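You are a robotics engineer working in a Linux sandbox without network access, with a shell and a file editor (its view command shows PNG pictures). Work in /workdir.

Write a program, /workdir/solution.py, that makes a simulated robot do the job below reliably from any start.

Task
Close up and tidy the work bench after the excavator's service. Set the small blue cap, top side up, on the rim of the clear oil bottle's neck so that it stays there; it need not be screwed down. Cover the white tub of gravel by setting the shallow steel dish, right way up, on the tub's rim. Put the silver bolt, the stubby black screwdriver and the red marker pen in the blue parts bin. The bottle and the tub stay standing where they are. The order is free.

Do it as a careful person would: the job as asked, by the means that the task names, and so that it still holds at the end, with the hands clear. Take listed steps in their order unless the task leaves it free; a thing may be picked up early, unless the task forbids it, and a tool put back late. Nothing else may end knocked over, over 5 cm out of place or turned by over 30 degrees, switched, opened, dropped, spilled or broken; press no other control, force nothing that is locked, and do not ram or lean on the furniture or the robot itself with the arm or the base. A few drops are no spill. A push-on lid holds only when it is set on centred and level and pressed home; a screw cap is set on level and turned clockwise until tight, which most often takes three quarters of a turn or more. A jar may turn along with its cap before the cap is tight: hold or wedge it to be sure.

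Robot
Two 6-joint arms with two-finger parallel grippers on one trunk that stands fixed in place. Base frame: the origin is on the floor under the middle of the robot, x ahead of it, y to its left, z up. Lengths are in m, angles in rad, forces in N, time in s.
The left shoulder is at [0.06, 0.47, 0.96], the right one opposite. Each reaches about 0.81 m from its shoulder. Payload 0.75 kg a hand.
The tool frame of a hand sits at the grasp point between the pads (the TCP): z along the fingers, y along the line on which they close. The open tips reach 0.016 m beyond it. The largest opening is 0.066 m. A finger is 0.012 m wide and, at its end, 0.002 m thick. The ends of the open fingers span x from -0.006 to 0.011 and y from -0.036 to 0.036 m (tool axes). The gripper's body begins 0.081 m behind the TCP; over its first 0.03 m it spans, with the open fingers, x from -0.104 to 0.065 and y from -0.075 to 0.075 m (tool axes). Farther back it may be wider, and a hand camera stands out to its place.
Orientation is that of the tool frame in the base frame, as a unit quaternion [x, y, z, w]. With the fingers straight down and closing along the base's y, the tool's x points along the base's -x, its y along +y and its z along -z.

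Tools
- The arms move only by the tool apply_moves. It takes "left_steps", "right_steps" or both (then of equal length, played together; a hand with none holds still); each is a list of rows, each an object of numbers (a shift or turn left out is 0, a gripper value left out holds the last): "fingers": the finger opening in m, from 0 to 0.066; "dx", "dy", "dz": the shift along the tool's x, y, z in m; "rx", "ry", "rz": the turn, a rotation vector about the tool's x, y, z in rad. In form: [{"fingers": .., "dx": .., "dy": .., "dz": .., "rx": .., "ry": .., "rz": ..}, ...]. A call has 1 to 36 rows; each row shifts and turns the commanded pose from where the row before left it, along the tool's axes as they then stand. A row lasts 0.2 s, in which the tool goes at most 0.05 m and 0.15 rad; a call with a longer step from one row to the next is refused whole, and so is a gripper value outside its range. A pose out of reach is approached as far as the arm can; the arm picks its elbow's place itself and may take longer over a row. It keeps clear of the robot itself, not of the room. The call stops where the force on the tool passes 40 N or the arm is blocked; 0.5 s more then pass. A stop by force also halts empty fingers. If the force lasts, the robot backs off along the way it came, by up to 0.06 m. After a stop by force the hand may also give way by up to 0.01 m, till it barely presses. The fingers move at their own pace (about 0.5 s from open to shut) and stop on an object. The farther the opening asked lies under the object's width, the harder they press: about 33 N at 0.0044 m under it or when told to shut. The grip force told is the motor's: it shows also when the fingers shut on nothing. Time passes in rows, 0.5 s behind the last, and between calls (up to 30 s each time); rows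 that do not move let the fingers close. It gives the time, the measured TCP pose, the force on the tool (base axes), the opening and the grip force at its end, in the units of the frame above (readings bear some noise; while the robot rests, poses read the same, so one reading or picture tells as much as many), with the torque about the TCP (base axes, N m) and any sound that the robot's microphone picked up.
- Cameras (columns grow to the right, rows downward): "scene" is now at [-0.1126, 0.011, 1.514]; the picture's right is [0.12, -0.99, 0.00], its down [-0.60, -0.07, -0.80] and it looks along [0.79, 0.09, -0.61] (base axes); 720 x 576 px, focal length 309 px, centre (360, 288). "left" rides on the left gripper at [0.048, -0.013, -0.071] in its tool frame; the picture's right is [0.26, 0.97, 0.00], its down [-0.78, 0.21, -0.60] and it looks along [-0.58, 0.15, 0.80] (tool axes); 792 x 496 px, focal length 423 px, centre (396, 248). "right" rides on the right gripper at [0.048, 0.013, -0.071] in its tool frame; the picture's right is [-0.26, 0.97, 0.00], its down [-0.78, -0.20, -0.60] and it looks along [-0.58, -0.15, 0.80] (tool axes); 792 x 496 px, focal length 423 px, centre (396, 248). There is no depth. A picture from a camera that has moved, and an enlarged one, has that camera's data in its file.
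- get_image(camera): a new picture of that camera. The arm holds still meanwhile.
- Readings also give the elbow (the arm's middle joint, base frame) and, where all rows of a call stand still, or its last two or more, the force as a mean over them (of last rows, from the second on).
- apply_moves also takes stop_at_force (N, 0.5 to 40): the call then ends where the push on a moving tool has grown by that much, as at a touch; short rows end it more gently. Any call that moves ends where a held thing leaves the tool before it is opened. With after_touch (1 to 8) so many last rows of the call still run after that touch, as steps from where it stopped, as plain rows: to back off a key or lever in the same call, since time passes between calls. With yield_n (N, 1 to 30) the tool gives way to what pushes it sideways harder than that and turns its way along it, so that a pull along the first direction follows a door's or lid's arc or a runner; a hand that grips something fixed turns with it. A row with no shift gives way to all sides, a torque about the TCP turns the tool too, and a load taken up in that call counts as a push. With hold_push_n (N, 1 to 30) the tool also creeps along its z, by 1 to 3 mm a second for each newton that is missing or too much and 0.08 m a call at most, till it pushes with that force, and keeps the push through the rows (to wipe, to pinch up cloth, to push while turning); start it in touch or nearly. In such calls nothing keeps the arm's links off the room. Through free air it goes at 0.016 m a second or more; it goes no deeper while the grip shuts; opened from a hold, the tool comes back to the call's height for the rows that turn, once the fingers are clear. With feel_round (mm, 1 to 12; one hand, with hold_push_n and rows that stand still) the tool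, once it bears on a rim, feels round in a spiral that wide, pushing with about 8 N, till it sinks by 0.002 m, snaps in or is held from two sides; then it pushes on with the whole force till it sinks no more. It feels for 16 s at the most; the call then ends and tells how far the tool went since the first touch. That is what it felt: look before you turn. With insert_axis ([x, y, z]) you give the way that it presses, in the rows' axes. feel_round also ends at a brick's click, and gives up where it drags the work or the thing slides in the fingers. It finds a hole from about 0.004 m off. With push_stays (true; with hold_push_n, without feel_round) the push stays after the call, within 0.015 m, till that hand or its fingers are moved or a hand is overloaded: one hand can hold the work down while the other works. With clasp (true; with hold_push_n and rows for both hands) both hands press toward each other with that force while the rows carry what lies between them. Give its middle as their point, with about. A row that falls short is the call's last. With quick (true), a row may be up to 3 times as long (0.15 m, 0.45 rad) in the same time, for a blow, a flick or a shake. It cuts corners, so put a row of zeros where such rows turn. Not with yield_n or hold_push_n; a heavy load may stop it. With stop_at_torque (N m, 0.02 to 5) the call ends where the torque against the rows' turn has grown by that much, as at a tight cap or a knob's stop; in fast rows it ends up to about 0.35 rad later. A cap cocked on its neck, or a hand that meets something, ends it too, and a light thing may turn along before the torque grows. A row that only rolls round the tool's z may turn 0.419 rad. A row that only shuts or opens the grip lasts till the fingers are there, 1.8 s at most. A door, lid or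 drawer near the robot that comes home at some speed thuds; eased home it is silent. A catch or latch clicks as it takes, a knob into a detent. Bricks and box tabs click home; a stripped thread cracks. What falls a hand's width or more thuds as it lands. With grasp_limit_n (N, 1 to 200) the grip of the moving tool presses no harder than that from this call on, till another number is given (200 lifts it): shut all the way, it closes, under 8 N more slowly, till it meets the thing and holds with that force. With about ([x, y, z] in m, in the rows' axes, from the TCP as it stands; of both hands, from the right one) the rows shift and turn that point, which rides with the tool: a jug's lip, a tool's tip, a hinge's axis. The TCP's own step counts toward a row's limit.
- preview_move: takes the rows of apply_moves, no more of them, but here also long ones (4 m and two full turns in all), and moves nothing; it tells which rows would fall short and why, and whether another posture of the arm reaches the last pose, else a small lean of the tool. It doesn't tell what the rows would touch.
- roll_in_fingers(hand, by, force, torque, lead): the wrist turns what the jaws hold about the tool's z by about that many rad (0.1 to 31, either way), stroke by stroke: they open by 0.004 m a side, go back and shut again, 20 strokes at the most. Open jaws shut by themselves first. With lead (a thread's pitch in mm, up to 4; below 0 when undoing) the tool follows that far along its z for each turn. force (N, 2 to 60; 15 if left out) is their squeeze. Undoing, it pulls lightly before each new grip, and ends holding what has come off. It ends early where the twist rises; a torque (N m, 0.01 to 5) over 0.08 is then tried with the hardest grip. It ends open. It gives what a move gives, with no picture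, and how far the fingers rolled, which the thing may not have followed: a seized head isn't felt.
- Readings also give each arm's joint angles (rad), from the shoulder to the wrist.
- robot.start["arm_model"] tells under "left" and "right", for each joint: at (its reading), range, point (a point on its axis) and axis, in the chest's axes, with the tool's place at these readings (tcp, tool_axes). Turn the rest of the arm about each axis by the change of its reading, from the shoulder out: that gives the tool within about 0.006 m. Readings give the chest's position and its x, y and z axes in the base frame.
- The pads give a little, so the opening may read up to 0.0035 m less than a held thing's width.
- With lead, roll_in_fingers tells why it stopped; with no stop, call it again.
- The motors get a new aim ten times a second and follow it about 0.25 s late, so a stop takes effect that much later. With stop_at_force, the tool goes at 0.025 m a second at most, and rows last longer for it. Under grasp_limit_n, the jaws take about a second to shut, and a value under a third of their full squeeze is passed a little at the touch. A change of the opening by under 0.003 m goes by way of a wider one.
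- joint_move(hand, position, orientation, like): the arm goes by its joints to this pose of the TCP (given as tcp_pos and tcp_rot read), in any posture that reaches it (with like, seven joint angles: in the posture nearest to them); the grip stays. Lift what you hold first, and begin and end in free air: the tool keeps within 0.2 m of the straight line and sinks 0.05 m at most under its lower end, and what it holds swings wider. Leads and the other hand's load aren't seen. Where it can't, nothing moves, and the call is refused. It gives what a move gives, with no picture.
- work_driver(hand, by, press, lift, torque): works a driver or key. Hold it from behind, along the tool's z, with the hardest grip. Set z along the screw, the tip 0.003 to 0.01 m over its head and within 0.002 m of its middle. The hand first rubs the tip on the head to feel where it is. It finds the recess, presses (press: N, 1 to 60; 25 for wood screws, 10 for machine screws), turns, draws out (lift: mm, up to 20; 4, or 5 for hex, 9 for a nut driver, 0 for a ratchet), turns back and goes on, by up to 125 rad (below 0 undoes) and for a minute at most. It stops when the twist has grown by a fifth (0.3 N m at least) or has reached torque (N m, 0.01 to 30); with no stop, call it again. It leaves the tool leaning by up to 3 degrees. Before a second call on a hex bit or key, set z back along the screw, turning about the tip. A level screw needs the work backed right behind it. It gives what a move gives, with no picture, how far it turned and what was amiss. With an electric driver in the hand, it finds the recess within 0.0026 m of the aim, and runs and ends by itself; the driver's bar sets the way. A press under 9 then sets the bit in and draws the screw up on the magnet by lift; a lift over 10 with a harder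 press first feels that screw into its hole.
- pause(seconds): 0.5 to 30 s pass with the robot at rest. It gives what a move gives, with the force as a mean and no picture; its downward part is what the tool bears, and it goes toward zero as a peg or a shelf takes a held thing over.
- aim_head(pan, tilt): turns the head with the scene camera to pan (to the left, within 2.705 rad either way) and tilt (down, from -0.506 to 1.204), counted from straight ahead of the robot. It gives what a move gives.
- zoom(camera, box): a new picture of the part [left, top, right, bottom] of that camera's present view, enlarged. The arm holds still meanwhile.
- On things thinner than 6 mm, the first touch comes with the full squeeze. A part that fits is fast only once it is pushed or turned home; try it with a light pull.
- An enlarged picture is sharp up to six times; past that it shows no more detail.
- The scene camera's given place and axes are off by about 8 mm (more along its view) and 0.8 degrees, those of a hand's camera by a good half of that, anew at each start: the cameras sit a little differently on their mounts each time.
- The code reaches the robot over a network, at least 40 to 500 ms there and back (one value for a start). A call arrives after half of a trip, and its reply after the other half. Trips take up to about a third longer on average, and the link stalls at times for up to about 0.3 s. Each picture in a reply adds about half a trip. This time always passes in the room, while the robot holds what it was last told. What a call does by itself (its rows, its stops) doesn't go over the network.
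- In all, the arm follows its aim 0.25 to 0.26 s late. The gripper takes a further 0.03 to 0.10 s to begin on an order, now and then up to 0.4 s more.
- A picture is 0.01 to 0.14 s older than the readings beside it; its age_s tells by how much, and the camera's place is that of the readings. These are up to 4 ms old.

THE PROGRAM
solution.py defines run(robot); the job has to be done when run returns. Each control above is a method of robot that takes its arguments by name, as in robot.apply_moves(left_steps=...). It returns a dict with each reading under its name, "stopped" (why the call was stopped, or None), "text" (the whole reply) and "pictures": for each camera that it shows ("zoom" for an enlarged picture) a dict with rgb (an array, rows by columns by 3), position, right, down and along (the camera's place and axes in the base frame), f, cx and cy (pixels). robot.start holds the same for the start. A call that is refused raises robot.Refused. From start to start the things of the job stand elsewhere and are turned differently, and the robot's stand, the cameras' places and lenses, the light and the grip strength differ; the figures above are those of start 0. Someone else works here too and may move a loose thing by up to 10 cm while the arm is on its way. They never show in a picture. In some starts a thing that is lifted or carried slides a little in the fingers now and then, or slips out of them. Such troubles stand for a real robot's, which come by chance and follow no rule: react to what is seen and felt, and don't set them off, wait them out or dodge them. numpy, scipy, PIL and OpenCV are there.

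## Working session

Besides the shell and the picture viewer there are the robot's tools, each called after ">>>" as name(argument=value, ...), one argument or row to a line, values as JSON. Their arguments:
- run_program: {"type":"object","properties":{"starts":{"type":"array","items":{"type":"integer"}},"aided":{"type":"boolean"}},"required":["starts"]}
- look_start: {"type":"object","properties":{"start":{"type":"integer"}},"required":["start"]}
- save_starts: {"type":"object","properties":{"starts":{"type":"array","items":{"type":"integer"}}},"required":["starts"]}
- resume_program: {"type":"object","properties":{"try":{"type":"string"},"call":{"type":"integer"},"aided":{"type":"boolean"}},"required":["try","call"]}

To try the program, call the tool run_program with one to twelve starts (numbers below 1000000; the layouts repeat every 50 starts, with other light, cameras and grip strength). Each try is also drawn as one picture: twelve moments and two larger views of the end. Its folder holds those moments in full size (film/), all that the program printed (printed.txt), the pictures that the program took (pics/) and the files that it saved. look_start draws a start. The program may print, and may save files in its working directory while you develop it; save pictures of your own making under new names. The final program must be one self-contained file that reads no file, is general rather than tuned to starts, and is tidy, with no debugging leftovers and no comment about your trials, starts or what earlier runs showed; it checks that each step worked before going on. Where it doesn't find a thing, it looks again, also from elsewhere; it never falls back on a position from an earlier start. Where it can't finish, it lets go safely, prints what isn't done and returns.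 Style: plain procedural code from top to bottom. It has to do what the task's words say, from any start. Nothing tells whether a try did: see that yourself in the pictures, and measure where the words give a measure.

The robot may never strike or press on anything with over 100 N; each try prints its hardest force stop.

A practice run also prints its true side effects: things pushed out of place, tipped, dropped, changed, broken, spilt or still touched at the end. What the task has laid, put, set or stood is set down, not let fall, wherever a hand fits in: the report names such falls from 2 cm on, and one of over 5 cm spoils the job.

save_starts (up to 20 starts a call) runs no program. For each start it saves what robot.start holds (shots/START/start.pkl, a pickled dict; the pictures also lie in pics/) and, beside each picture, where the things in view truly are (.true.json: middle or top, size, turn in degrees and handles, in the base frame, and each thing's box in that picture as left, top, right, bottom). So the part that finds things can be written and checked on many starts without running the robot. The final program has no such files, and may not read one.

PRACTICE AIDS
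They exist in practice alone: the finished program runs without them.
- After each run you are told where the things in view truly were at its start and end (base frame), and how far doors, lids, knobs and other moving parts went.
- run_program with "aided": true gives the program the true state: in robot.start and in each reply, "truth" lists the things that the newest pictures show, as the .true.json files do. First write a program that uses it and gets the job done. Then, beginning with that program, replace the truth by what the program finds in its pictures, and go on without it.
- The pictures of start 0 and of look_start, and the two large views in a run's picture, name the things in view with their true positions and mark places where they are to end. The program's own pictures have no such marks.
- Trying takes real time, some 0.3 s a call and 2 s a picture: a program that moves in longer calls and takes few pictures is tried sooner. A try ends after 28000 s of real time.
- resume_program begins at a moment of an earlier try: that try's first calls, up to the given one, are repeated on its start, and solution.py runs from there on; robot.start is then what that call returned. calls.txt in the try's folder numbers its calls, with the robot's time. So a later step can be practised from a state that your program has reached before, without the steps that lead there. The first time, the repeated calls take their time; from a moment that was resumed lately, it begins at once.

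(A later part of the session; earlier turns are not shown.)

View /tmp/m0.png

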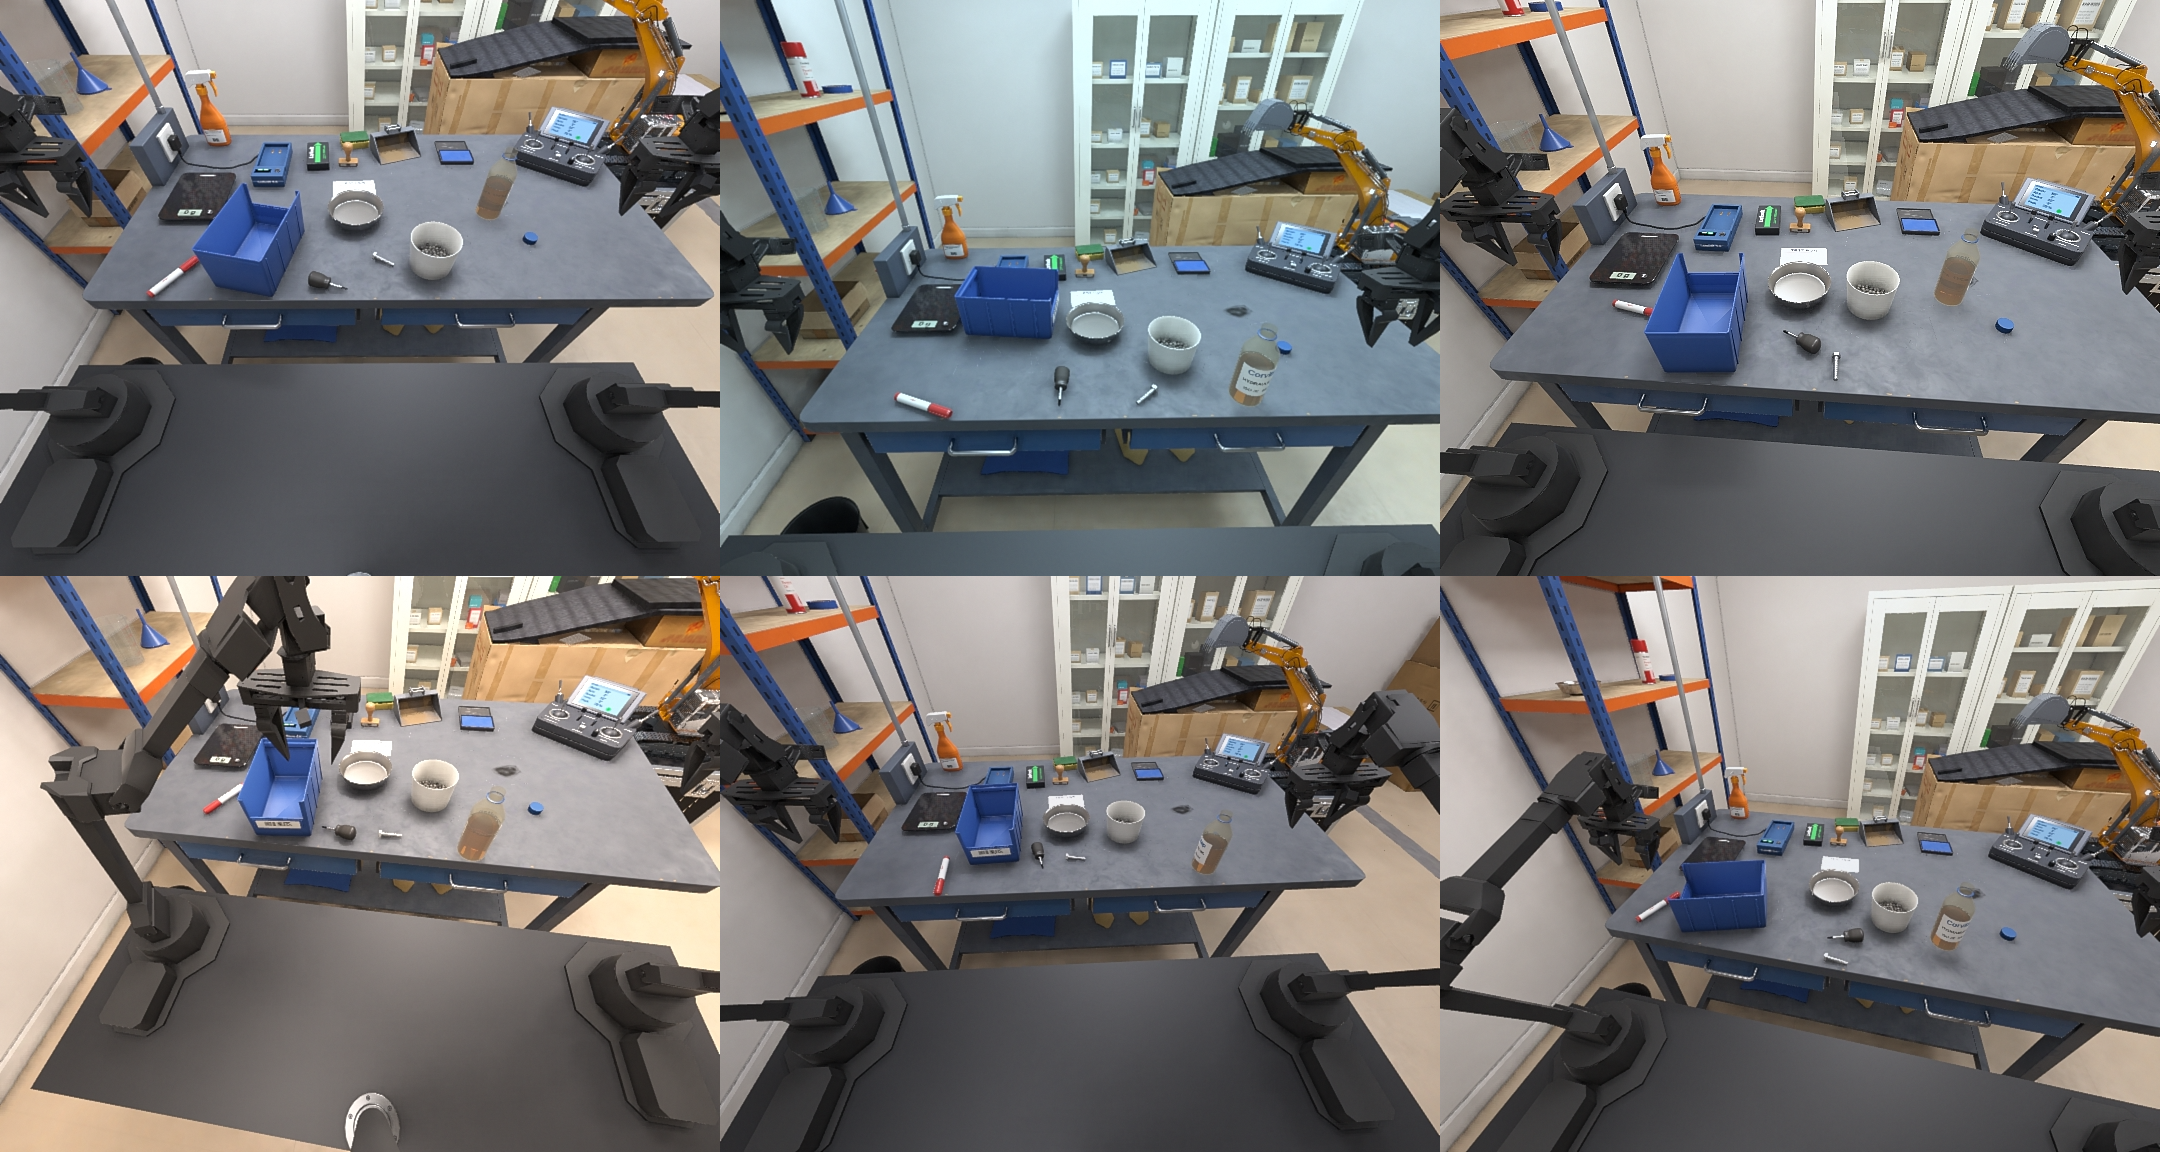

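View /tmp/m1.png

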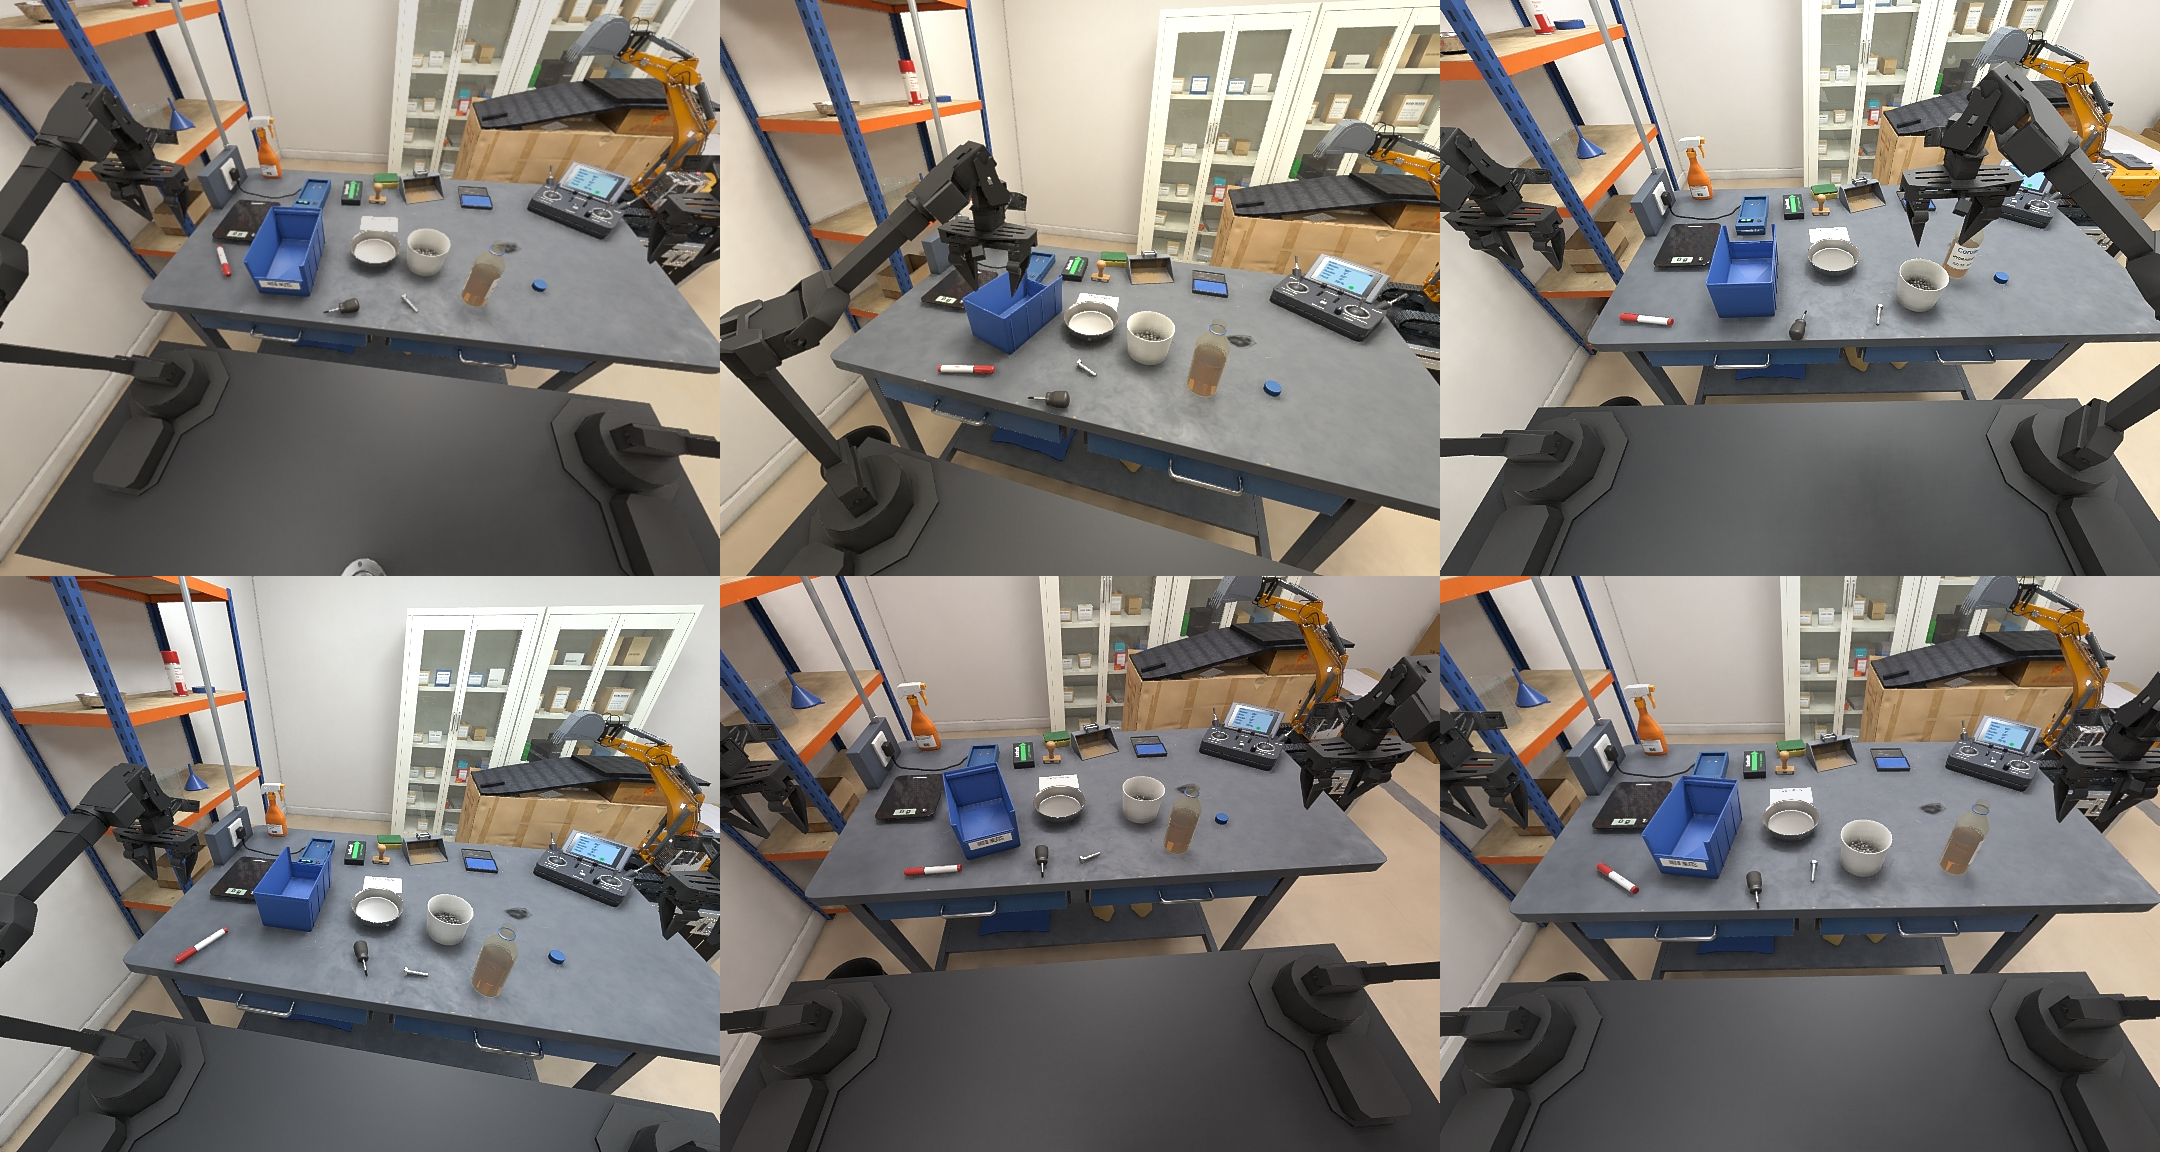

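```bash
cd /workdir; mkdir -p dev; cat > solution.py <<'EOF'
import numpy as np, time, pickle
def run(robot):
    st = robot.start
    print(st.keys())
    print(st.get('truth'))
    print([m for m in dir(robot) if not m.startswith('_')])
    for box in ([480,280,560,370],[335,250,415,314],[390,305,470,380],[230,260,350,372],[320,305,400,369],[60,160,200,300]):
        t=time.time()
        r = robot.zoom(camera='scene', box=box)
        print(time.time()-t, r['text'])
        print({c:{a:(b if a!='rgb' else b.shape) for a,b in p.items()} for c,p in r['pictures'].items()})
    t=time.time()
    r = robot.apply_moves(right_steps=[{'dx':-0.02}]*3)
    print(time.time()-t, r.keys(), r['text'], r['pictures'].keys())
    r = robot.preview_move(right_steps=[{'dx':-0.6}])
    print(r)
    t=time.time()
    r = robot.joint_move(hand='right', position=[0.45,-0.42,1.1], orientation=[0,1,0,0])
    print(time.time()-t, r['text'], r['pictures'].keys())
    r = robot.get_image(camera='right')
    print(r['text'], r.get('truth'))
    r = robot.aim_head(pan=0.0, tilt=0.8)
    print(r['text'], r['pictures'].keys())
    r = robot.pause(seconds=0.5)
    print(r['text'], r['pictures'].keys())
EOF
python3 -c "
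import json,pickle,numpy as np
from collections import defaultdict
D=defaultdict(list)
for s in range(40):
    seen={}
    for c in ('scene','left','right'):
      for t in json.load(open(f'shots/{s}/pics/000_{c}.true.json'))['things']:
        seen[t['name']]=t
    for n,t in seen.items(): D[n].append(t['centre'])
for n,v in D.items():
    v=np.array(v); dl=np.hypot(v[:,0]-.06,v[:,1]-.47); dr=np.hypot(v[:,0]-.06,v[:,1]+.47)
    print(n,len(v),v.min(0),v.max(0),'dL %.3f %.3f dR %.3f %.3f best %.3f'%(dl.min(),dl.max(),dr.min(),dr.max(),np.minimum(dl,dr).max()))
"
```

```text
lid 40 [ 0.44  -0.6    0.908] [ 0.59  -0.25   0.908] dL 0.839 1.135 dR 0.386 0.543 best 0.543
bottle of hydraulic oil 40 [ 0.311 -0.496  0.994] [ 0.676 -0.097  0.994] dL 0.679 1.045 dR 0.333 0.645 best 0.645
steel parts dish 40 [ 0.508 -0.15   0.921] [0.68  0.199 0.921] dL 0.577 0.839 dR 0.551 0.855 best 0.738
tub of model gravel 40 [ 0.33  -0.3    0.943] [0.603 0.036 0.943] dL 0.597 0.880 dR 0.319 0.700 best 0.688
marker pen 40 [0.318 0.328 0.909] [0.587 0.573 0.909] dL 0.271 0.527 dR 0.860 1.125 best 0.527
parts bin 40 [0.361 0.12  0.962] [0.674 0.404 0.962] dL 0.384 0.675 dR 0.662 1.011 best 0.675
stubby screwdriver 40 [ 0.29  -0.067  0.916] [0.51  0.284 0.916] dL 0.359 0.678 dR 0.473 0.849 best 0.620
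bolt 40 [ 0.304 -0.187  0.909] [0.52  0.17  0.909] dL 0.462 0.725 dR 0.400 0.764 best 0.623
kitchen scale tare button 24 [0.534 0.255 0.919] [0.634 0.505 0.919] dL 0.474 0.585 dR 0.866 1.131 best 0.585
right bench drawer 10 [ 0.418 -0.37   0.789] [ 0.518 -0.27   0.789] dL 0.822 0.957 dR 0.410 0.469 best 0.469
kitchen scale 11 [0.62  0.31  0.909] [0.67  0.51  0.909] dL 0.561 0.611 dR 0.960 1.154 best 0.611
left bench drawer 7 [0.418 0.315 0.789] [0.518 0.365 0.789] dL 0.390 0.470 dR 0.863 0.952 best 0.470
```

>>> run_program(
  starts=[0],
  aided=true,
)

```text
start 0: the program ran to its end; ended at 9 s after 12 calls; force stops 0; side effects: none; picture: runs/003_start0/film.png
truly, at the start (base frame, m): lid middle [0.54, -0.4, 0.908], turned -90.0 degrees; bottle of hydraulic oil middle [0.448, -0.296, 0.994], turned 173.0 degrees; steel parts dish middle [0.652, 0.054, 0.921], turned -89.0 degrees; tub of model gravel middle [0.409, -0.094, 0.943], turned -33.0 degrees; marker pen middle [0.444, 0.399, 0.909], turned 176.0 degrees; parts bin middle [0.457, 0.252, 0.962], turned 91.0 degrees; stubby screwdriver middle [0.472, 0.115, 0.916], turned -47.0 degrees; bolt middle [0.413, 0.034, 0.909], turned 6.0 degrees; kitchen scale tare button middle [0.634, 0.455, 0.919], slid to -0.0 (shut 0.0, open 0.002)
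truly, at the end (base frame, m): lid middle [0.54, -0.4, 0.908], turned -90.0 degrees; bottle of hydraulic oil middle [0.448, -0.296, 0.994], turned 173.0 degrees; steel parts dish middle [0.652, 0.054, 0.921], turned -89.0 degrees; tub of model gravel middle [0.409, -0.094, 0.943], turned -33.0 degrees; marker pen middle [0.444, 0.399, 0.909], turned 176.0 degrees; parts bin middle [0.457, 0.252, 0.962], turned 91.0 degrees; stubby screwdriver middle [0.472, 0.115, 0.916], turned -47.0 degrees; bolt middle [0.413, 0.034, 0.909], turned 6.0 degrees; right bench drawer middle [0.518, -0.27, 0.789], slid to 0.0 (shut 0.0, open 0.34); kitchen scale tare button middle [0.634, 0.455, 0.919], slid to -0.0 (shut 0.0, open 0.002); oil flow dial middle [0.828, -0.601, 0.956], turned to 0.0 degrees (shut -120.0, open 120.0)
truly, parts that move: kitchen scale tare button slides from 0 (shut) to 2 (open) mm: -0 at the start, -0 to -0 on the way, -0 at the end; right bench drawer slides from 0 (shut) to 340 (open) mm: 0 at the start, 0 to 0 on the way, 0 at the end; oil flow dial turns from -120 (shut) to 120 (open) degrees: 0 at the start, 0 to 0 on the way, 0 at the end
entre': [0.472, 0.115, 0.916], 'size': [0.095, 0.036, 0.033], 'yaw': -47.0, 'tilt': 0, 'foot_top_z': [0.9, 0.933], 'handles': [[0.454, 0.134, 0.916]]}, {'name': 'bolt', 'centre': [0.413, 0.034, 0.909], 'size': [0.058, 0.02, 0.017], 'yaw': 6.0, 'tilt': 0, 'foot_top_z': [0.9, 0.917]}, {'name': 'right bench drawer', 'centre': [0.518, -0.27, 0.789], 'handles': [[0.341, -0.27, 0.8]], 'moves': 'slides', 'axis': [-1.0, 0.0, 0.0], 'now': 0.0, 'shut_open': [0.0, 0.34]}, {'name': 'kitchen scale tare button', 'centre': [0.634, 0.455, 0.919], 'handles': [[0.634, 0.455, 0.921]], 'moves': 'slides', 'axis': [0.0, 0.0, -1.0],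 'now': -0.0, 'shut_open': [0.0, 0.002]}, {'name': 'oil flow dial', 'centre': [0.828, -0.601, 0.956], 'handles': [[0.828, -0.601, 0.958]], 'moves': 'turns', 'axis': [0.0, 0.0, -1.0], 'pivot': [0.828, -0.601, 0.948], 'now': 0.0, 'shut_open': [-120.0, 120.0]}]
time: 7.7
left_tcp_pos: [0.3001, 0.47, 1.1579]
left_tcp_rot: [0.0, 1.0, 0.001, -0.005]
left_ft_force: [0.0, 0.7, -0.9]
left_ft_torque: [-0.1, -0.21, -0.01]
left_finger_gap: 0.0661
left_gripper_force: 0.0
left_joint angles: [0.002, -0.335, 0.0, 1.585, -0.002, 1.902, 0.002]
left_elbow: [0.0176, 0.4696, 1.2652]
right_tcp_pos: [0.4476, -0.4214, 1.0952]
right_tcp_rot: [0.0, 1.0, -0.002, -0.009]
right_ft_force: [-14.2, -3.0, -7.8]
right_ft_torque: [-0.09, 0.32, -0.01]
right_finger_gap: 0.0659
right_gripper_force: 0.1
right_joint angles: [0.126, 0.129, 0.0, 1.29, -0.002, 1.74, 0.124]
right_elbow: [0.1544, -0.4602, 1.2496]
chest position: [-0.0001, 0.0001, 0.9601]
chest axes: [[1.0, 0.0, 0.0], [0.0, 1.0, 0.0], [0.0, 0.0, 1.0]]
head pan, tilt: [0.0, 0.799] dict_keys([])
time: 9.0
left_tcp_pos: [0.3001, 0.47, 1.1579]
left_tcp_rot: [0.0, 1.0, 0.001, -0.005]
left_ft_force: [0.1, 1.0, -1.0]
left_mean force: [-0.38, 0.29, -0.78]
left_ft_torque: [-0.04, -0.18, -0.02]
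left_finger_gap: 0.0661
left_gripper_force: 0.1
left_joint angles: [0.003, -0.335, 0.0, 1.585, -0.002, 1.902, 0.002]
left_elbow: [0.0176, 0.4696, 1.2652]
right_tcp_pos: [0.4479, -0.4213, 1.0954]
right_tcp_rot: [0.0, 1.0, -0.002, -0.008]
right_ft_force: [-13.2, -2.8, -5.5]
right_mean force: [-13.84, -2.26, -6.65]
right_ft_torque: [-0.08, 0.36, 0.04]
right_finger_gap: 0.0659
right_gripper_force: 0.1
right_joint angles: [0.126, 0.129, 0.0, 1.288, -0.002, 1.74, 0.124]
right_elbow: [0.1544, -0.4602, 1.2496]
chest position: [-0.0001, 0.0001, 0.9601]
chest axes: [[1.0, 0.0, 0.0], [0.0, 1.0, 0.0], [0.0, 0.0, 1.0]]
head pan, tilt: [0.0, 0.799] dict_keys([])
```

```bash
cd /workdir; ls runs/003_start0 runs/003_start0/*/; cat runs/003_start0/calls.txt; cut -c1-400 runs/003_start0/printed.txt | grep -v "^left_\|^right_\|^chest\|^time\|^head" | head -40; python3 -c "
from PIL import Image
import glob
fs=sorted(glob.glob('runs/003_start0/pics/*zoom*.png'))
print(fs)
im=Image.new('RGB',(720*3,576*2))
for i,f in enumerate(fs[:6]):
    a=Image.open(f); print(a.size); a.thumbnail((720,576))
    im.paste(a,((i%3)*720,(i//3)*576))
im.save('/tmp/m.png')
"
```

```text
runs/003_start0:
calls.txt
film
film.png
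pics
printed.txt
solution.py

runs/003_start0/film/:
00_0s.png
01_0s.png
02_0s.png
03_6s.png
04_6s.png
05_6s.png
06_6s.png
07_6s.png
08_6s.png
09_9s.png
10_9s.png
11_9s.png

runs/003_start0/pics/:
000_left.json
000_left.png
000_right.json
000_right.png
000_scene.json
000_scene.png
001_zoom.json
001_zoom.png
002_zoom.json
002_zoom.png
003_zoom.json
003_zoom.png
004_zoom.json
004_zoom.png
005_zoom.json
005_zoom.png
006_zoom.json
006_zoom.png
011_right.json
011_right.png
1 0.2 s zoom
2 0.7 s zoom
3 1.2 s zoom
4 1.6 s zoom
5 2.1 s zoom
6 2.6 s zoom
7 4.2 s apply_moves
8 4.5 s preview_move
9 5.8 s joint_move
10 6.1 s get_image
11 7.7 s aim_head
12 9.0 s pause
dict_keys(['stopped', 'text', 'time', 'left_tcp_pos', 'left_tcp_rot', 'left_ft_force', 'left_ft_torque', 'left_finger_gap', 'left_gripper_force', 'left_joint angles', 'left_elbow', 'right_tcp_pos', 'right_tcp_rot', 'right_ft_force', 'right_ft_torque', 'right_finger_gap', 'right_gripper_force', 'right_joint angles', 'right_elbow', 'chest position', 'chest axes', 'head pan, tilt', 'truth', 'pictures
[{'name': 'lid', 'centre': [0.54, -0.4, 0.908], 'size': [0.034, 0.034, 0.016], 'yaw': -90.0, 'tilt': 0, 'foot_top_z': [0.9, 0.916]}, {'name': 'bottle of hydraulic oil', 'centre': [0.448, -0.296, 0.994], 'size': [0.068, 0.068, 0.188], 'yaw': 173.0, 'tilt': 0, 'foot_top_z': [0.9, 1.088]}, {'name': 'steel parts dish', 'centre': [0.652, 0.054, 0.921], 'size': [0.15, 0.146, 0.042], 'yaw': -89.0, 'tilt'
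['Refused', 'start']
1.7975847721099854 6.40 times; it has an f, cx and cy of its own
{'zoom': {'position': array([-0.1126,  0.011 ,  1.514 ]), 'right': array([ 0.1152, -0.9933,  0.    ]), 'down': array([-0.6017, -0.0698, -0.7957]), 'along': array([ 0.7904,  0.0916, -0.6057]), 'f': 1975.4, 'cx': -664.0, 'cy': 51.2, 'age_s': 0.039, 'rgb': (576, 720, 3)}}
1.634261131286621 9.00 times; it has an f, cx and cy of its own
{'zoom': {'position': array([-0.1126,  0.011 ,  1.514 ]), 'right': array([ 0.1152, -0.9933,  0.    ]), 'down': array([-0.6017, -0.0698, -0.7957]), 'along': array([ 0.7904,  0.0916, -0.6057]), 'f': 2777.9, 'cx': 225.0, 'cy': 342.0, 'age_s': 0.051, 'rgb': (576, 720, 3)}}
1.725595235824585 7.68 times; it has an f, cx and cy of its own
{'zoom': {'position': array([-0.1126,  0.011 ,  1.514 ]), 'right': array([ 0.1152, -0.9933,  0.    ]), 'down': array([-0.6017, -0.0698, -0.7957]), 'along': array([ 0.7904,  0.0916, -0.6057]), 'f': 2370.5, 'cx': -177.6, 'cy': -130.6, 'age_s': 0.029, 'rgb': (576, 720, 3)}}
1.6978354454040527 5.14 times; it has an f, cx and cy of its own
{'zoom': {'position': array([-0.1126,  0.011 ,  1.514 ]), 'right': array([ 0.1152, -0.9933,  0.    ]), 'down': array([-0.6017, -0.0698, -0.7957]), 'along': array([ 0.7904,  0.0916, -0.6057]), 'f': 1587.4, 'cx': 720.0, 'cy': 144.0, 'age_s': 0.021, 'rgb': (576, 720, 3)}}
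1.4534623622894287 9.00 times; it has an f, cx and cy of its own
{'zoom': {'position': array([-0.1126,  0.011 ,  1.514 ]), 'right': array([ 0.1152, -0.9933,  0.    ]), 'down': array([-0.6017, -0.0698, -0.7957]), 'along': array([ 0.7904,  0.0916, -0.6057]), 'f': 2777.9, 'cx': 360.0, 'cy': -153.0, 'age_s': 0.024, 'rgb': (576, 720, 3)}}
1.9927489757537842 4.11 times; it has an f, cx and cy of its own
{'zoom': {'position': array([-0.1126,  0.011 ,  1.514 ]), 'right': array([ 0.1152, -0.9933,  0.    ]), 'down': array([-0.6017, -0.0698, -0.7957]), 'along': array([ 0.7904,  0.0916, -0.6057]), 'f': 1269.9, 'cx': 1306.3, 'cy': 526.6, 'age_s': 0.022, 'rgb': (576, 720, 3)}}
1.516686201095581 dict_keys(['stopped', 'text', 'time', 'left_tcp_pos', 'left_tcp_rot', 'left_ft_force', 'left_ft_torque', 'left_finger_gap', 'left_gripper_force', 'left_joint angles', 'left_elbow', 'right_tcp_pos', 'right_tcp_rot', 'right_ft_force', 'right_ft_torque', 'right_finger_gap', 'right_gripper_force', 'right_joint angles', 'right_elbow', "right joints allow a turn about the tool's z of",
right joints allow a turn about the tool's z of: [2.967, -2.967]
{'stopped': None, 'text': 'right hand would fall short: row 1 (row 1: joint 5 at its end (1 is at the shoulder); short by 0.448 m and 0.0 rad; no clear posture reaches the last pose from here)', 'right hand would fall short': 'row 1 (row 1: joint 5 at its end (1 is at the shoulder); short by 0.448 m and 0.0 rad; no clear posture reaches the last pose from here)', 'truth': [{'name': 'lid', 'centre'
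2.332127094268799 time: 5.8
taken [{'name': 'lid', 'centre': [0.54, -0.4, 0.908], 'size': [0.034, 0.034, 0.016], 'yaw': -90.0, 'tilt': 0, 'foot_top_z': [0.9, 0.916]}, {'name': 'bottle of hydraulic oil', 'centre': [0.448, -0.296, 0.994], 'size': [0.068, 0.068, 0.188], 'yaw': 173.0, 'tilt': 0, 'foot_top_z': [0.9, 1.088]}, {'name': 'steel parts dish', 'centre': [0.652, 0.054, 0.921], 'size': [0.15, 0.146, 0.042], 'yaw': -89.0, 
['runs/003_start0/pics/001_zoom.png', 'runs/003_start0/pics/002_zoom.png', 'runs/003_start0/pics/003_zoom.png', 'runs/003_start0/pics/004_zoom.png', 'runs/003_start0/pics/005_zoom.png', 'runs/003_start0/pics/006_zoom.png']
(720, 576)
(720, 576)
(720, 576)
(720, 576)
(720, 576)
(720, 576)
```

View /tmp/m.png

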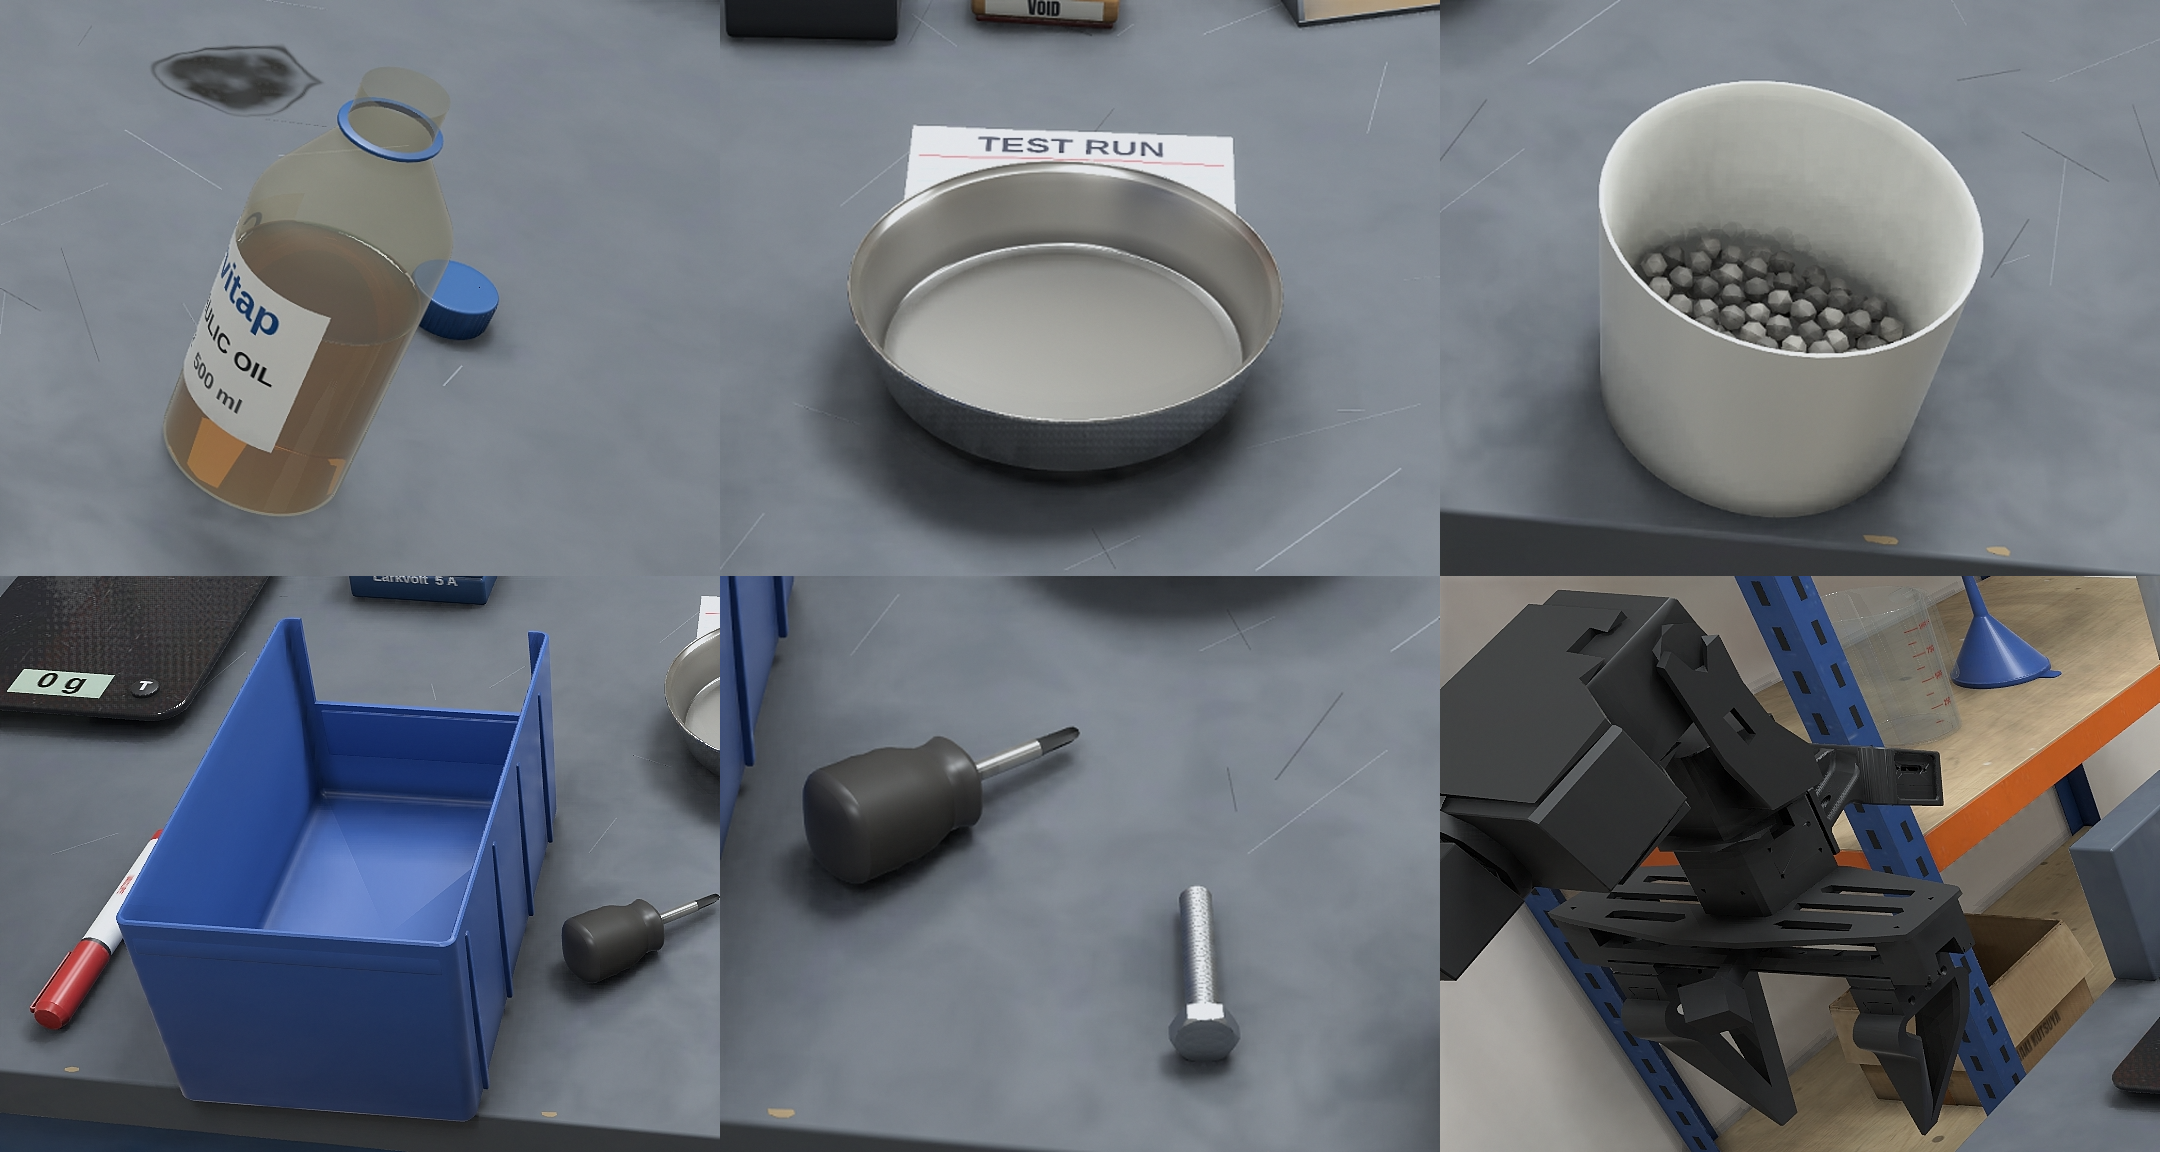

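```bash
cd /workdir; cat > dev/chk0.py <<'EOF'
import json,pickle,numpy as np
def proj(p,X):
    d=np.array(X)-p['position']; z=d@p['along']
    return np.array([p['cx']+p['f']*(d@p['right'])/z,p['cy']+p['f']*(d@p['down'])/z])
for s in range(40):
    d=pickle.load(open(f'shots/{s}/start.pkl','rb'))
    out=f'{s:2d} '
    for c in ('scene','right','left'):
        p=d['pictures'][c]; H,W=p['rgb'].shape[:2]
        out+=f' | {c[0]}:'
        for t in json.load(open(f'shots/{s}/pics/000_{c}.true.json'))['things']:
            b=t['box']
            if t['name'] in ('lid','bolt','kitchen scale tare button') and b[0]>0 and b[1]>0 and b[2]<W-1 and b[3]<H-1:
                e=np.array([(b[0]+b[2])/2,(b[1]+b[3])/2])-proj(p,t['centre'])
                out+=f" {t['name'][:3]} ({np.degrees(e[0]/p['f']):5.1f},{np.degrees(e[1]/p['f']):5.1f})"
    print(out)
EOF
python3 dev/chk0.py
```

```text
Traceback (most recent call last):
  File "/workdir/dev/chk0.py", line 12, in <module>
    b=t['box']
      ~^^^^^^^
KeyError: 'box'
```

```bash
cd /workdir; sed -i "s/b=t\['box'\]/b=t.get('box',[0,0,0,0])/" dev/chk0.py; python3 dev/chk0.py | head -24
```

```text
 0  | s: lid ( -0.3, -0.8) bol ( -0.2, -0.5) | r: lid ( -0.3, -0.8) | l: kit ( -3.0, -0.6)
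 1  | s: lid ( -0.3, -0.2) bol ( -0.4, -0.2) | r: lid ( -0.8, -1.5) | l: kit ( -1.9, -0.7)
 2  | s: lid (  0.8, -0.4) bol (  0.8, -0.3) | r: lid ( -2.7,  3.7) | l: kit ( -3.4,  0.4)
 3  | s: lid (  0.2, -0.5) bol (  0.2, -0.5) kit (  0.2, -0.2) | r: lid (  2.5,  0.0) | l: kit ( -1.1, -2.1)
 4  | s: lid (  1.9, -1.1) bol (  1.6, -0.9) | r: lid ( -0.0,  1.0) | l: bol ( -1.0, -1.9)
 5  | s: bol ( -0.5,  0.2) | r: lid (  0.4,  0.4) | l: kit (  1.1,  0.3)
 6  | s: lid (  1.2,  0.0) bol (  0.9,  0.0) | r: lid (  3.2, -1.5) | l:
 7  | s: lid (  1.3,  0.8) bol (  0.7,  0.9) | r: lid (  1.4, -1.7) | l: kit ( -2.9, -0.8)
 8  | s: lid (  1.0,  0.1) bol (  0.6, -0.0) | r: | l: bol ( -0.8,  0.8)
 9  | s: lid (  1.7, -0.8) bol (  1.6, -0.5) | r: bol (  0.4, -2.2) | l:
10  | s: lid ( -1.3, -0.3) bol ( -0.7, -0.6) | r: lid ( -1.8,  0.7) | l: kit ( -1.5,  1.1)
11  | s: lid (  1.0, -1.0) bol (  1.0, -0.8) | r: lid ( -0.3, -1.3) | l: kit (  4.6, -1.1)
12  | s: bol (  0.0, -0.1) | r: lid (  0.9, -1.8) | l: kit (  4.3, -2.4)
13  | s: lid ( -0.1, -0.8) bol (  0.1, -1.0) | r: lid ( -0.4,  1.5) | l: kit (  3.3, -0.1)
14  | s: lid (  0.6, -0.0) bol (  0.4, -0.1) | r: | l: bol ( -1.9, -2.2)
15  | s: lid ( -0.1, -0.5) bol (  0.3, -0.2) | r: lid (  2.0,  0.5) | l:
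16  | s: lid ( -0.4,  0.3) bol ( -0.7,  0.4) | r: lid ( -2.6, -0.3) | l: bol ( -0.6, -3.5)
17  | s: lid (  0.5,  0.5) bol (  0.2,  0.3) | r: bol ( -0.9,  1.5) | l: kit ( -3.9, -3.7)
18  | s: lid (  1.5, -0.8) bol (  1.0, -0.2) | r: lid (  1.4, -3.2) | l: bol ( -5.4, -1.6)
19  | s: lid ( -0.3, -0.4) bol ( -0.2, -0.1) | r: lid ( -1.1,  0.2) | l: bol (  2.2, -2.1)
20  | s: lid (  0.3, -0.8) bol (  0.6, -0.3) | r: lid ( -3.8, -0.3) | l: kit ( -1.6,  0.2)
21  | s: lid ( -0.8,  0.1) bol ( -0.6,  0.1) | r: lid (  2.6, -0.9) | l: kit ( -3.5,  1.4)
22  | s: lid ( -0.3, -0.0) bol (  0.1,  0.1) | r: lid ( -3.3, -2.1) | l: kit ( -2.4,  1.4)
23  | s: lid (  1.0, -1.2) bol (  0.6, -1.1) | r: lid ( -5.0, -1.1) | l: bol ( -1.0,  0.1)
```

```bash
cd /workdir; cat > solution.py <<'EOF'
import numpy as np, time, pickle
from scipy.spatial.transform import Rotation as Rot
DOWN = Rot.from_quat([0,1,0,0])
def ori(heading, lean, roll):
    return Rot.from_euler('z',heading)*Rot.from_euler('y',-lean)*DOWN*Rot.from_euler('z',roll)
def run(robot):
    log=[]
    def rec(tag, r, rd=None):
        log.append((tag, r, rd))
    r=robot.aim_head(pan=0.0, tilt=0.8)
    r=robot.get_image(camera='scene'); rec('scene',r,None)
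    p=r['pictures']['scene']
    def proj(X):
        d=np.array(X)-p['position']; z=d@p['along']
        return np.array([p['cx']+p['f']*(d@p['right'])/z,p['cy']+p['f']*(d@p['down'])/z])
    for y in (0.35,0.0,-0.35):
        c=proj([0.5,y,0.9])
        rec('tile',robot.zoom(camera='scene',box=[c[0]-100,c[1]-80,c[0]+100,c[1]+80]))
    poses=[('right',[0.40,-0.45,1.15],0,0,0),('right',[0.50,-0.45,1.05],0,0,0),('right',[0.50,-0.45,0.97],0,0,0),('right',[0.50,-0.45,0.97],0,0.4,0),
           ('right',[0.50,-0.45,1.05],0,0,0),('right',[0.50,-0.5,1.05],0,0,0.8),('right',[0.50,-0.5,1.05],0,0,0),('right',[0.50,-0.5,1.05],0,0,-0.8),('right',[0.50,-0.5,1.05],0,0,0),
           ('right',[0.40,-0.45,1.18],0,0,0),('right',[0.40,-0.25,1.18],0.6,0,0),('right',[0.40,-0.05,1.15],0.9,0,0),('right',[0.45,0.0,1.10],0.9,0.4,0),('right',[0.55,0.0,1.05],0.8,0.7,0),
           ('right',[0.40,-0.05,1.15],0.9,0,0),('right',[0.40,-0.25,1.18],0.6,0,0),('right',[0.40,-0.45,1.18],0,0,0),('right',[0.30,-0.47,1.16],0,0,0)]
    for h,pos,hd,ln,rl in poses:
        try:
            rd=robot.joint_move(hand=h,position=pos,orientation=list(ori(hd,ln,rl).as_quat()))
        except robot.Refused as e:
            print('refused',pos,e); continue
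        rd=robot.pause(seconds=0.5)
        print(pos,np.round(np.array(rd[h+'_tcp_pos'])-pos,4),np.round(np.degrees((Rot.from_quat(rd[h+'_tcp_rot'])*ori(hd,ln,rl).inv()).as_rotvec()),1),rd[h+'_ft_force'],rd[h+'_joint angles'])
        rec('hand',robot.get_image(camera=h),rd)
    pickle.dump((robot.start,log),open('log.pkl','wb'))
EOF
```

```text
(no output)
```

>>> run_program(
  starts=[0],
  aided=true,
)

```text
start 0: the program ran to its end; ended at 55 s after 53 calls; force stops 0; side effects: none; picture: runs/004_start0/film.png
truly, at the start (base frame, m): lid middle [0.54, -0.4, 0.908], turned -90.0 degrees; bottle of hydraulic oil middle [0.448, -0.296, 0.994], turned 173.0 degrees; steel parts dish middle [0.652, 0.054, 0.921], turned -89.0 degrees; tub of model gravel middle [0.409, -0.094, 0.943], turned -33.0 degrees; marker pen middle [0.444, 0.399, 0.909], turned 176.0 degrees; parts bin middle [0.457, 0.252, 0.962], turned 91.0 degrees; stubby screwdriver middle [0.472, 0.115, 0.916], turned -47.0 degrees; bolt middle [0.413, 0.034, 0.909], turned 6.0 degrees; kitchen scale tare button middle [0.634, 0.455, 0.919], slid to -0.0 (shut 0.0, open 0.002)
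truly, at the end (base frame, m): lid middle [0.54, -0.4, 0.908], turned -90.0 degrees; bottle of hydraulic oil middle [0.448, -0.296, 0.994], turned 173.0 degrees; steel parts dish middle [0.652, 0.054, 0.921], turned -89.0 degrees; tub of model gravel middle [0.409, -0.094, 0.943], turned -33.0 degrees; marker pen middle [0.444, 0.399, 0.909], turned 176.0 degrees; parts bin middle [0.457, 0.252, 0.962], turned 91.0 degrees; stubby screwdriver middle [0.472, 0.115, 0.916], turned -47.0 degrees; bolt middle [0.413, 0.034, 0.909], turned 6.0 degrees; kitchen scale tare button middle [0.634, 0.455, 0.919], slid to -0.0 (shut 0.0, open 0.002)
truly, parts that move: kitchen scale tare button slides from 0 (shut) to 2 (open) mm: -0 at the start, -0 to -0 on the way, -0 at the end; right bench drawer slides from 0 (shut) to 340 (open) mm: 0 at the start, 0 to 0 on the way, 0 at the end; oil flow dial turns from -120 (shut) to 120 (open) degrees: 0 at the start, 0 to 0 on the way, 0 at the end; transmitter power switch slides from -12 (shut) to 0 (open) mm: -0 at the start, -0 to -0 on the way, -0 at the end; right stick turns from 0 (shut) to 25 (open) degrees: 0 at the start, 0 to 0 on the way, 0 at the end; right stick sideways turns from 0 (shut) to 25 (open) degrees: -0 at the start, -0 to -0 on the way, -0 at the end; right track lever turns from 0 (shut) to 25 (open) degrees: 0 at the start, 0 to 0 on the way, 0 at the end; left track lever turns from 0 (shut) to 25 (open) degrees: 0 at the start, 0 to 0 on the way, 0 at the end
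[0.4, -0.45, 1.15] [-0.0027 -0.0013 -0.0043] [-0.1  1.   0. ] [-13.2, -1.7, -10.7] [0.056, -0.021, 0.0, 1.307, 0.0, 1.873, 0.054]
[0.5, -0.45, 1.05] [-0.003   0.0008 -0.0051] [-0.1  1.   0. ] [-14.8, -0.1, -5.3] [0.049, 0.284, 0.0, 1.241, 0.0, 1.634, 0.047]
[0.5, -0.45, 0.97] [-0.0003  0.0007 -0.0008] [0.  0.3 0. ] [2.9, 0.2, 6.5] [0.047, 0.305, 0.0, 1.464, 0.0, 1.377, 0.045]
[0.5, -0.45, 0.97] [ 0.     -0.0015 -0.0158] [-0.2  2.4 -0. ] [16.7, 0.8, 0.9] [0.052, 0.108, 0.0, 1.84, -0.031, 0.838, 0.07]
[0.5, -0.45, 1.05] [-0.0018  0.0009 -0.0058] [0.  0.9 0.2] [-19.3, -0.1, -9.8] [0.047, 0.288, 0.0, 1.239, 0.002, 1.63, 0.042]
[0.5, -0.5, 1.05] [-0.002   0.0007 -0.0053] [0.2 0.8 0.3] [-17.0, 1.9, -6.6] [-0.068, 0.288, 0.0, 1.237, 0.002, 1.63, 0.726]
[0.5, -0.5, 1.05] [-0.0013  0.0007 -0.006 ] [ 0.2  1.1 -0.3] [-17.8, 1.3, -8.0] [-0.068, 0.293, 0.0, 1.23, 0.002, 1.637, -0.063]
[0.5, -0.5, 1.05] [-0.0011  0.0002 -0.0059] [ 0.1  1.2 -0.3] [-4.4, -0.6, 0.8] [-0.068, 0.295, 0.0, 1.23, 0.0, 1.637, -0.864]
[0.5, -0.5, 1.05] [-0.001  0.    -0.006] [0.1 1.  0.2] [-4.9, 0.2, -0.8] [-0.068, 0.295, 0.0, 1.229, 0.0, 1.637, -0.073]
[0.4, -0.45, 1.18] [ 0.0066 -0.0011 -0.014 ] [-0.1  2.4  0. ] [6.3, -1.4, -1.6] [0.054, 0.056, 0.0, 1.143, 0.0, 1.986, 0.054]
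[0.4, -0.25, 1.18] [ 0.0013 -0.0009 -0.0046] [-0.2  0.7 -0.4] [-17.8, -11.9, -18.3] [0.569, 0.304, 0.0, 0.756, 0.003, 2.094, -0.023]
refused [0.4, -0.05, 1.15] it found no way there; nothing moved
refused [0.45, 0.0, 1.1] it found no way there; nothing moved
[0.55, 0.0, 1.05] [ 0.0012 -0.0009 -0.011 ] [-0.8  0.8 -0. ] [2.5, 3.1, 5.5] [0.754, 0.855, 0.0, 0.436, 0.03, 1.173, -0.047]
refused [0.4, -0.05, 1.15] it found no way there; nothing moved
[0.4, -0.25, 1.18] [ 0.0067  0.0063 -0.0155] [-1.2  1.4  0.3] [20.2, 14.5, 13.9] [0.579, 0.337, 0.0, 0.747, -0.003, 2.089, -0.028]
[0.4, -0.45, 1.18] [ 0.0063  0.0018 -0.0108] [-0.2  2.1  0.2] [18.5, 2.1, 13.8] [0.063, 0.058, 0.0, 1.127, -0.002, 1.993, 0.058]
[0.3, -0.47, 1.16] [ 0.0039  0.0009 -0.0045] [-0.1  1.5 -0.1] [12.2, 1.9, 9.8] [0.005, -0.316, 0.0, 1.578, -0.002, 1.908, 0.005]
```

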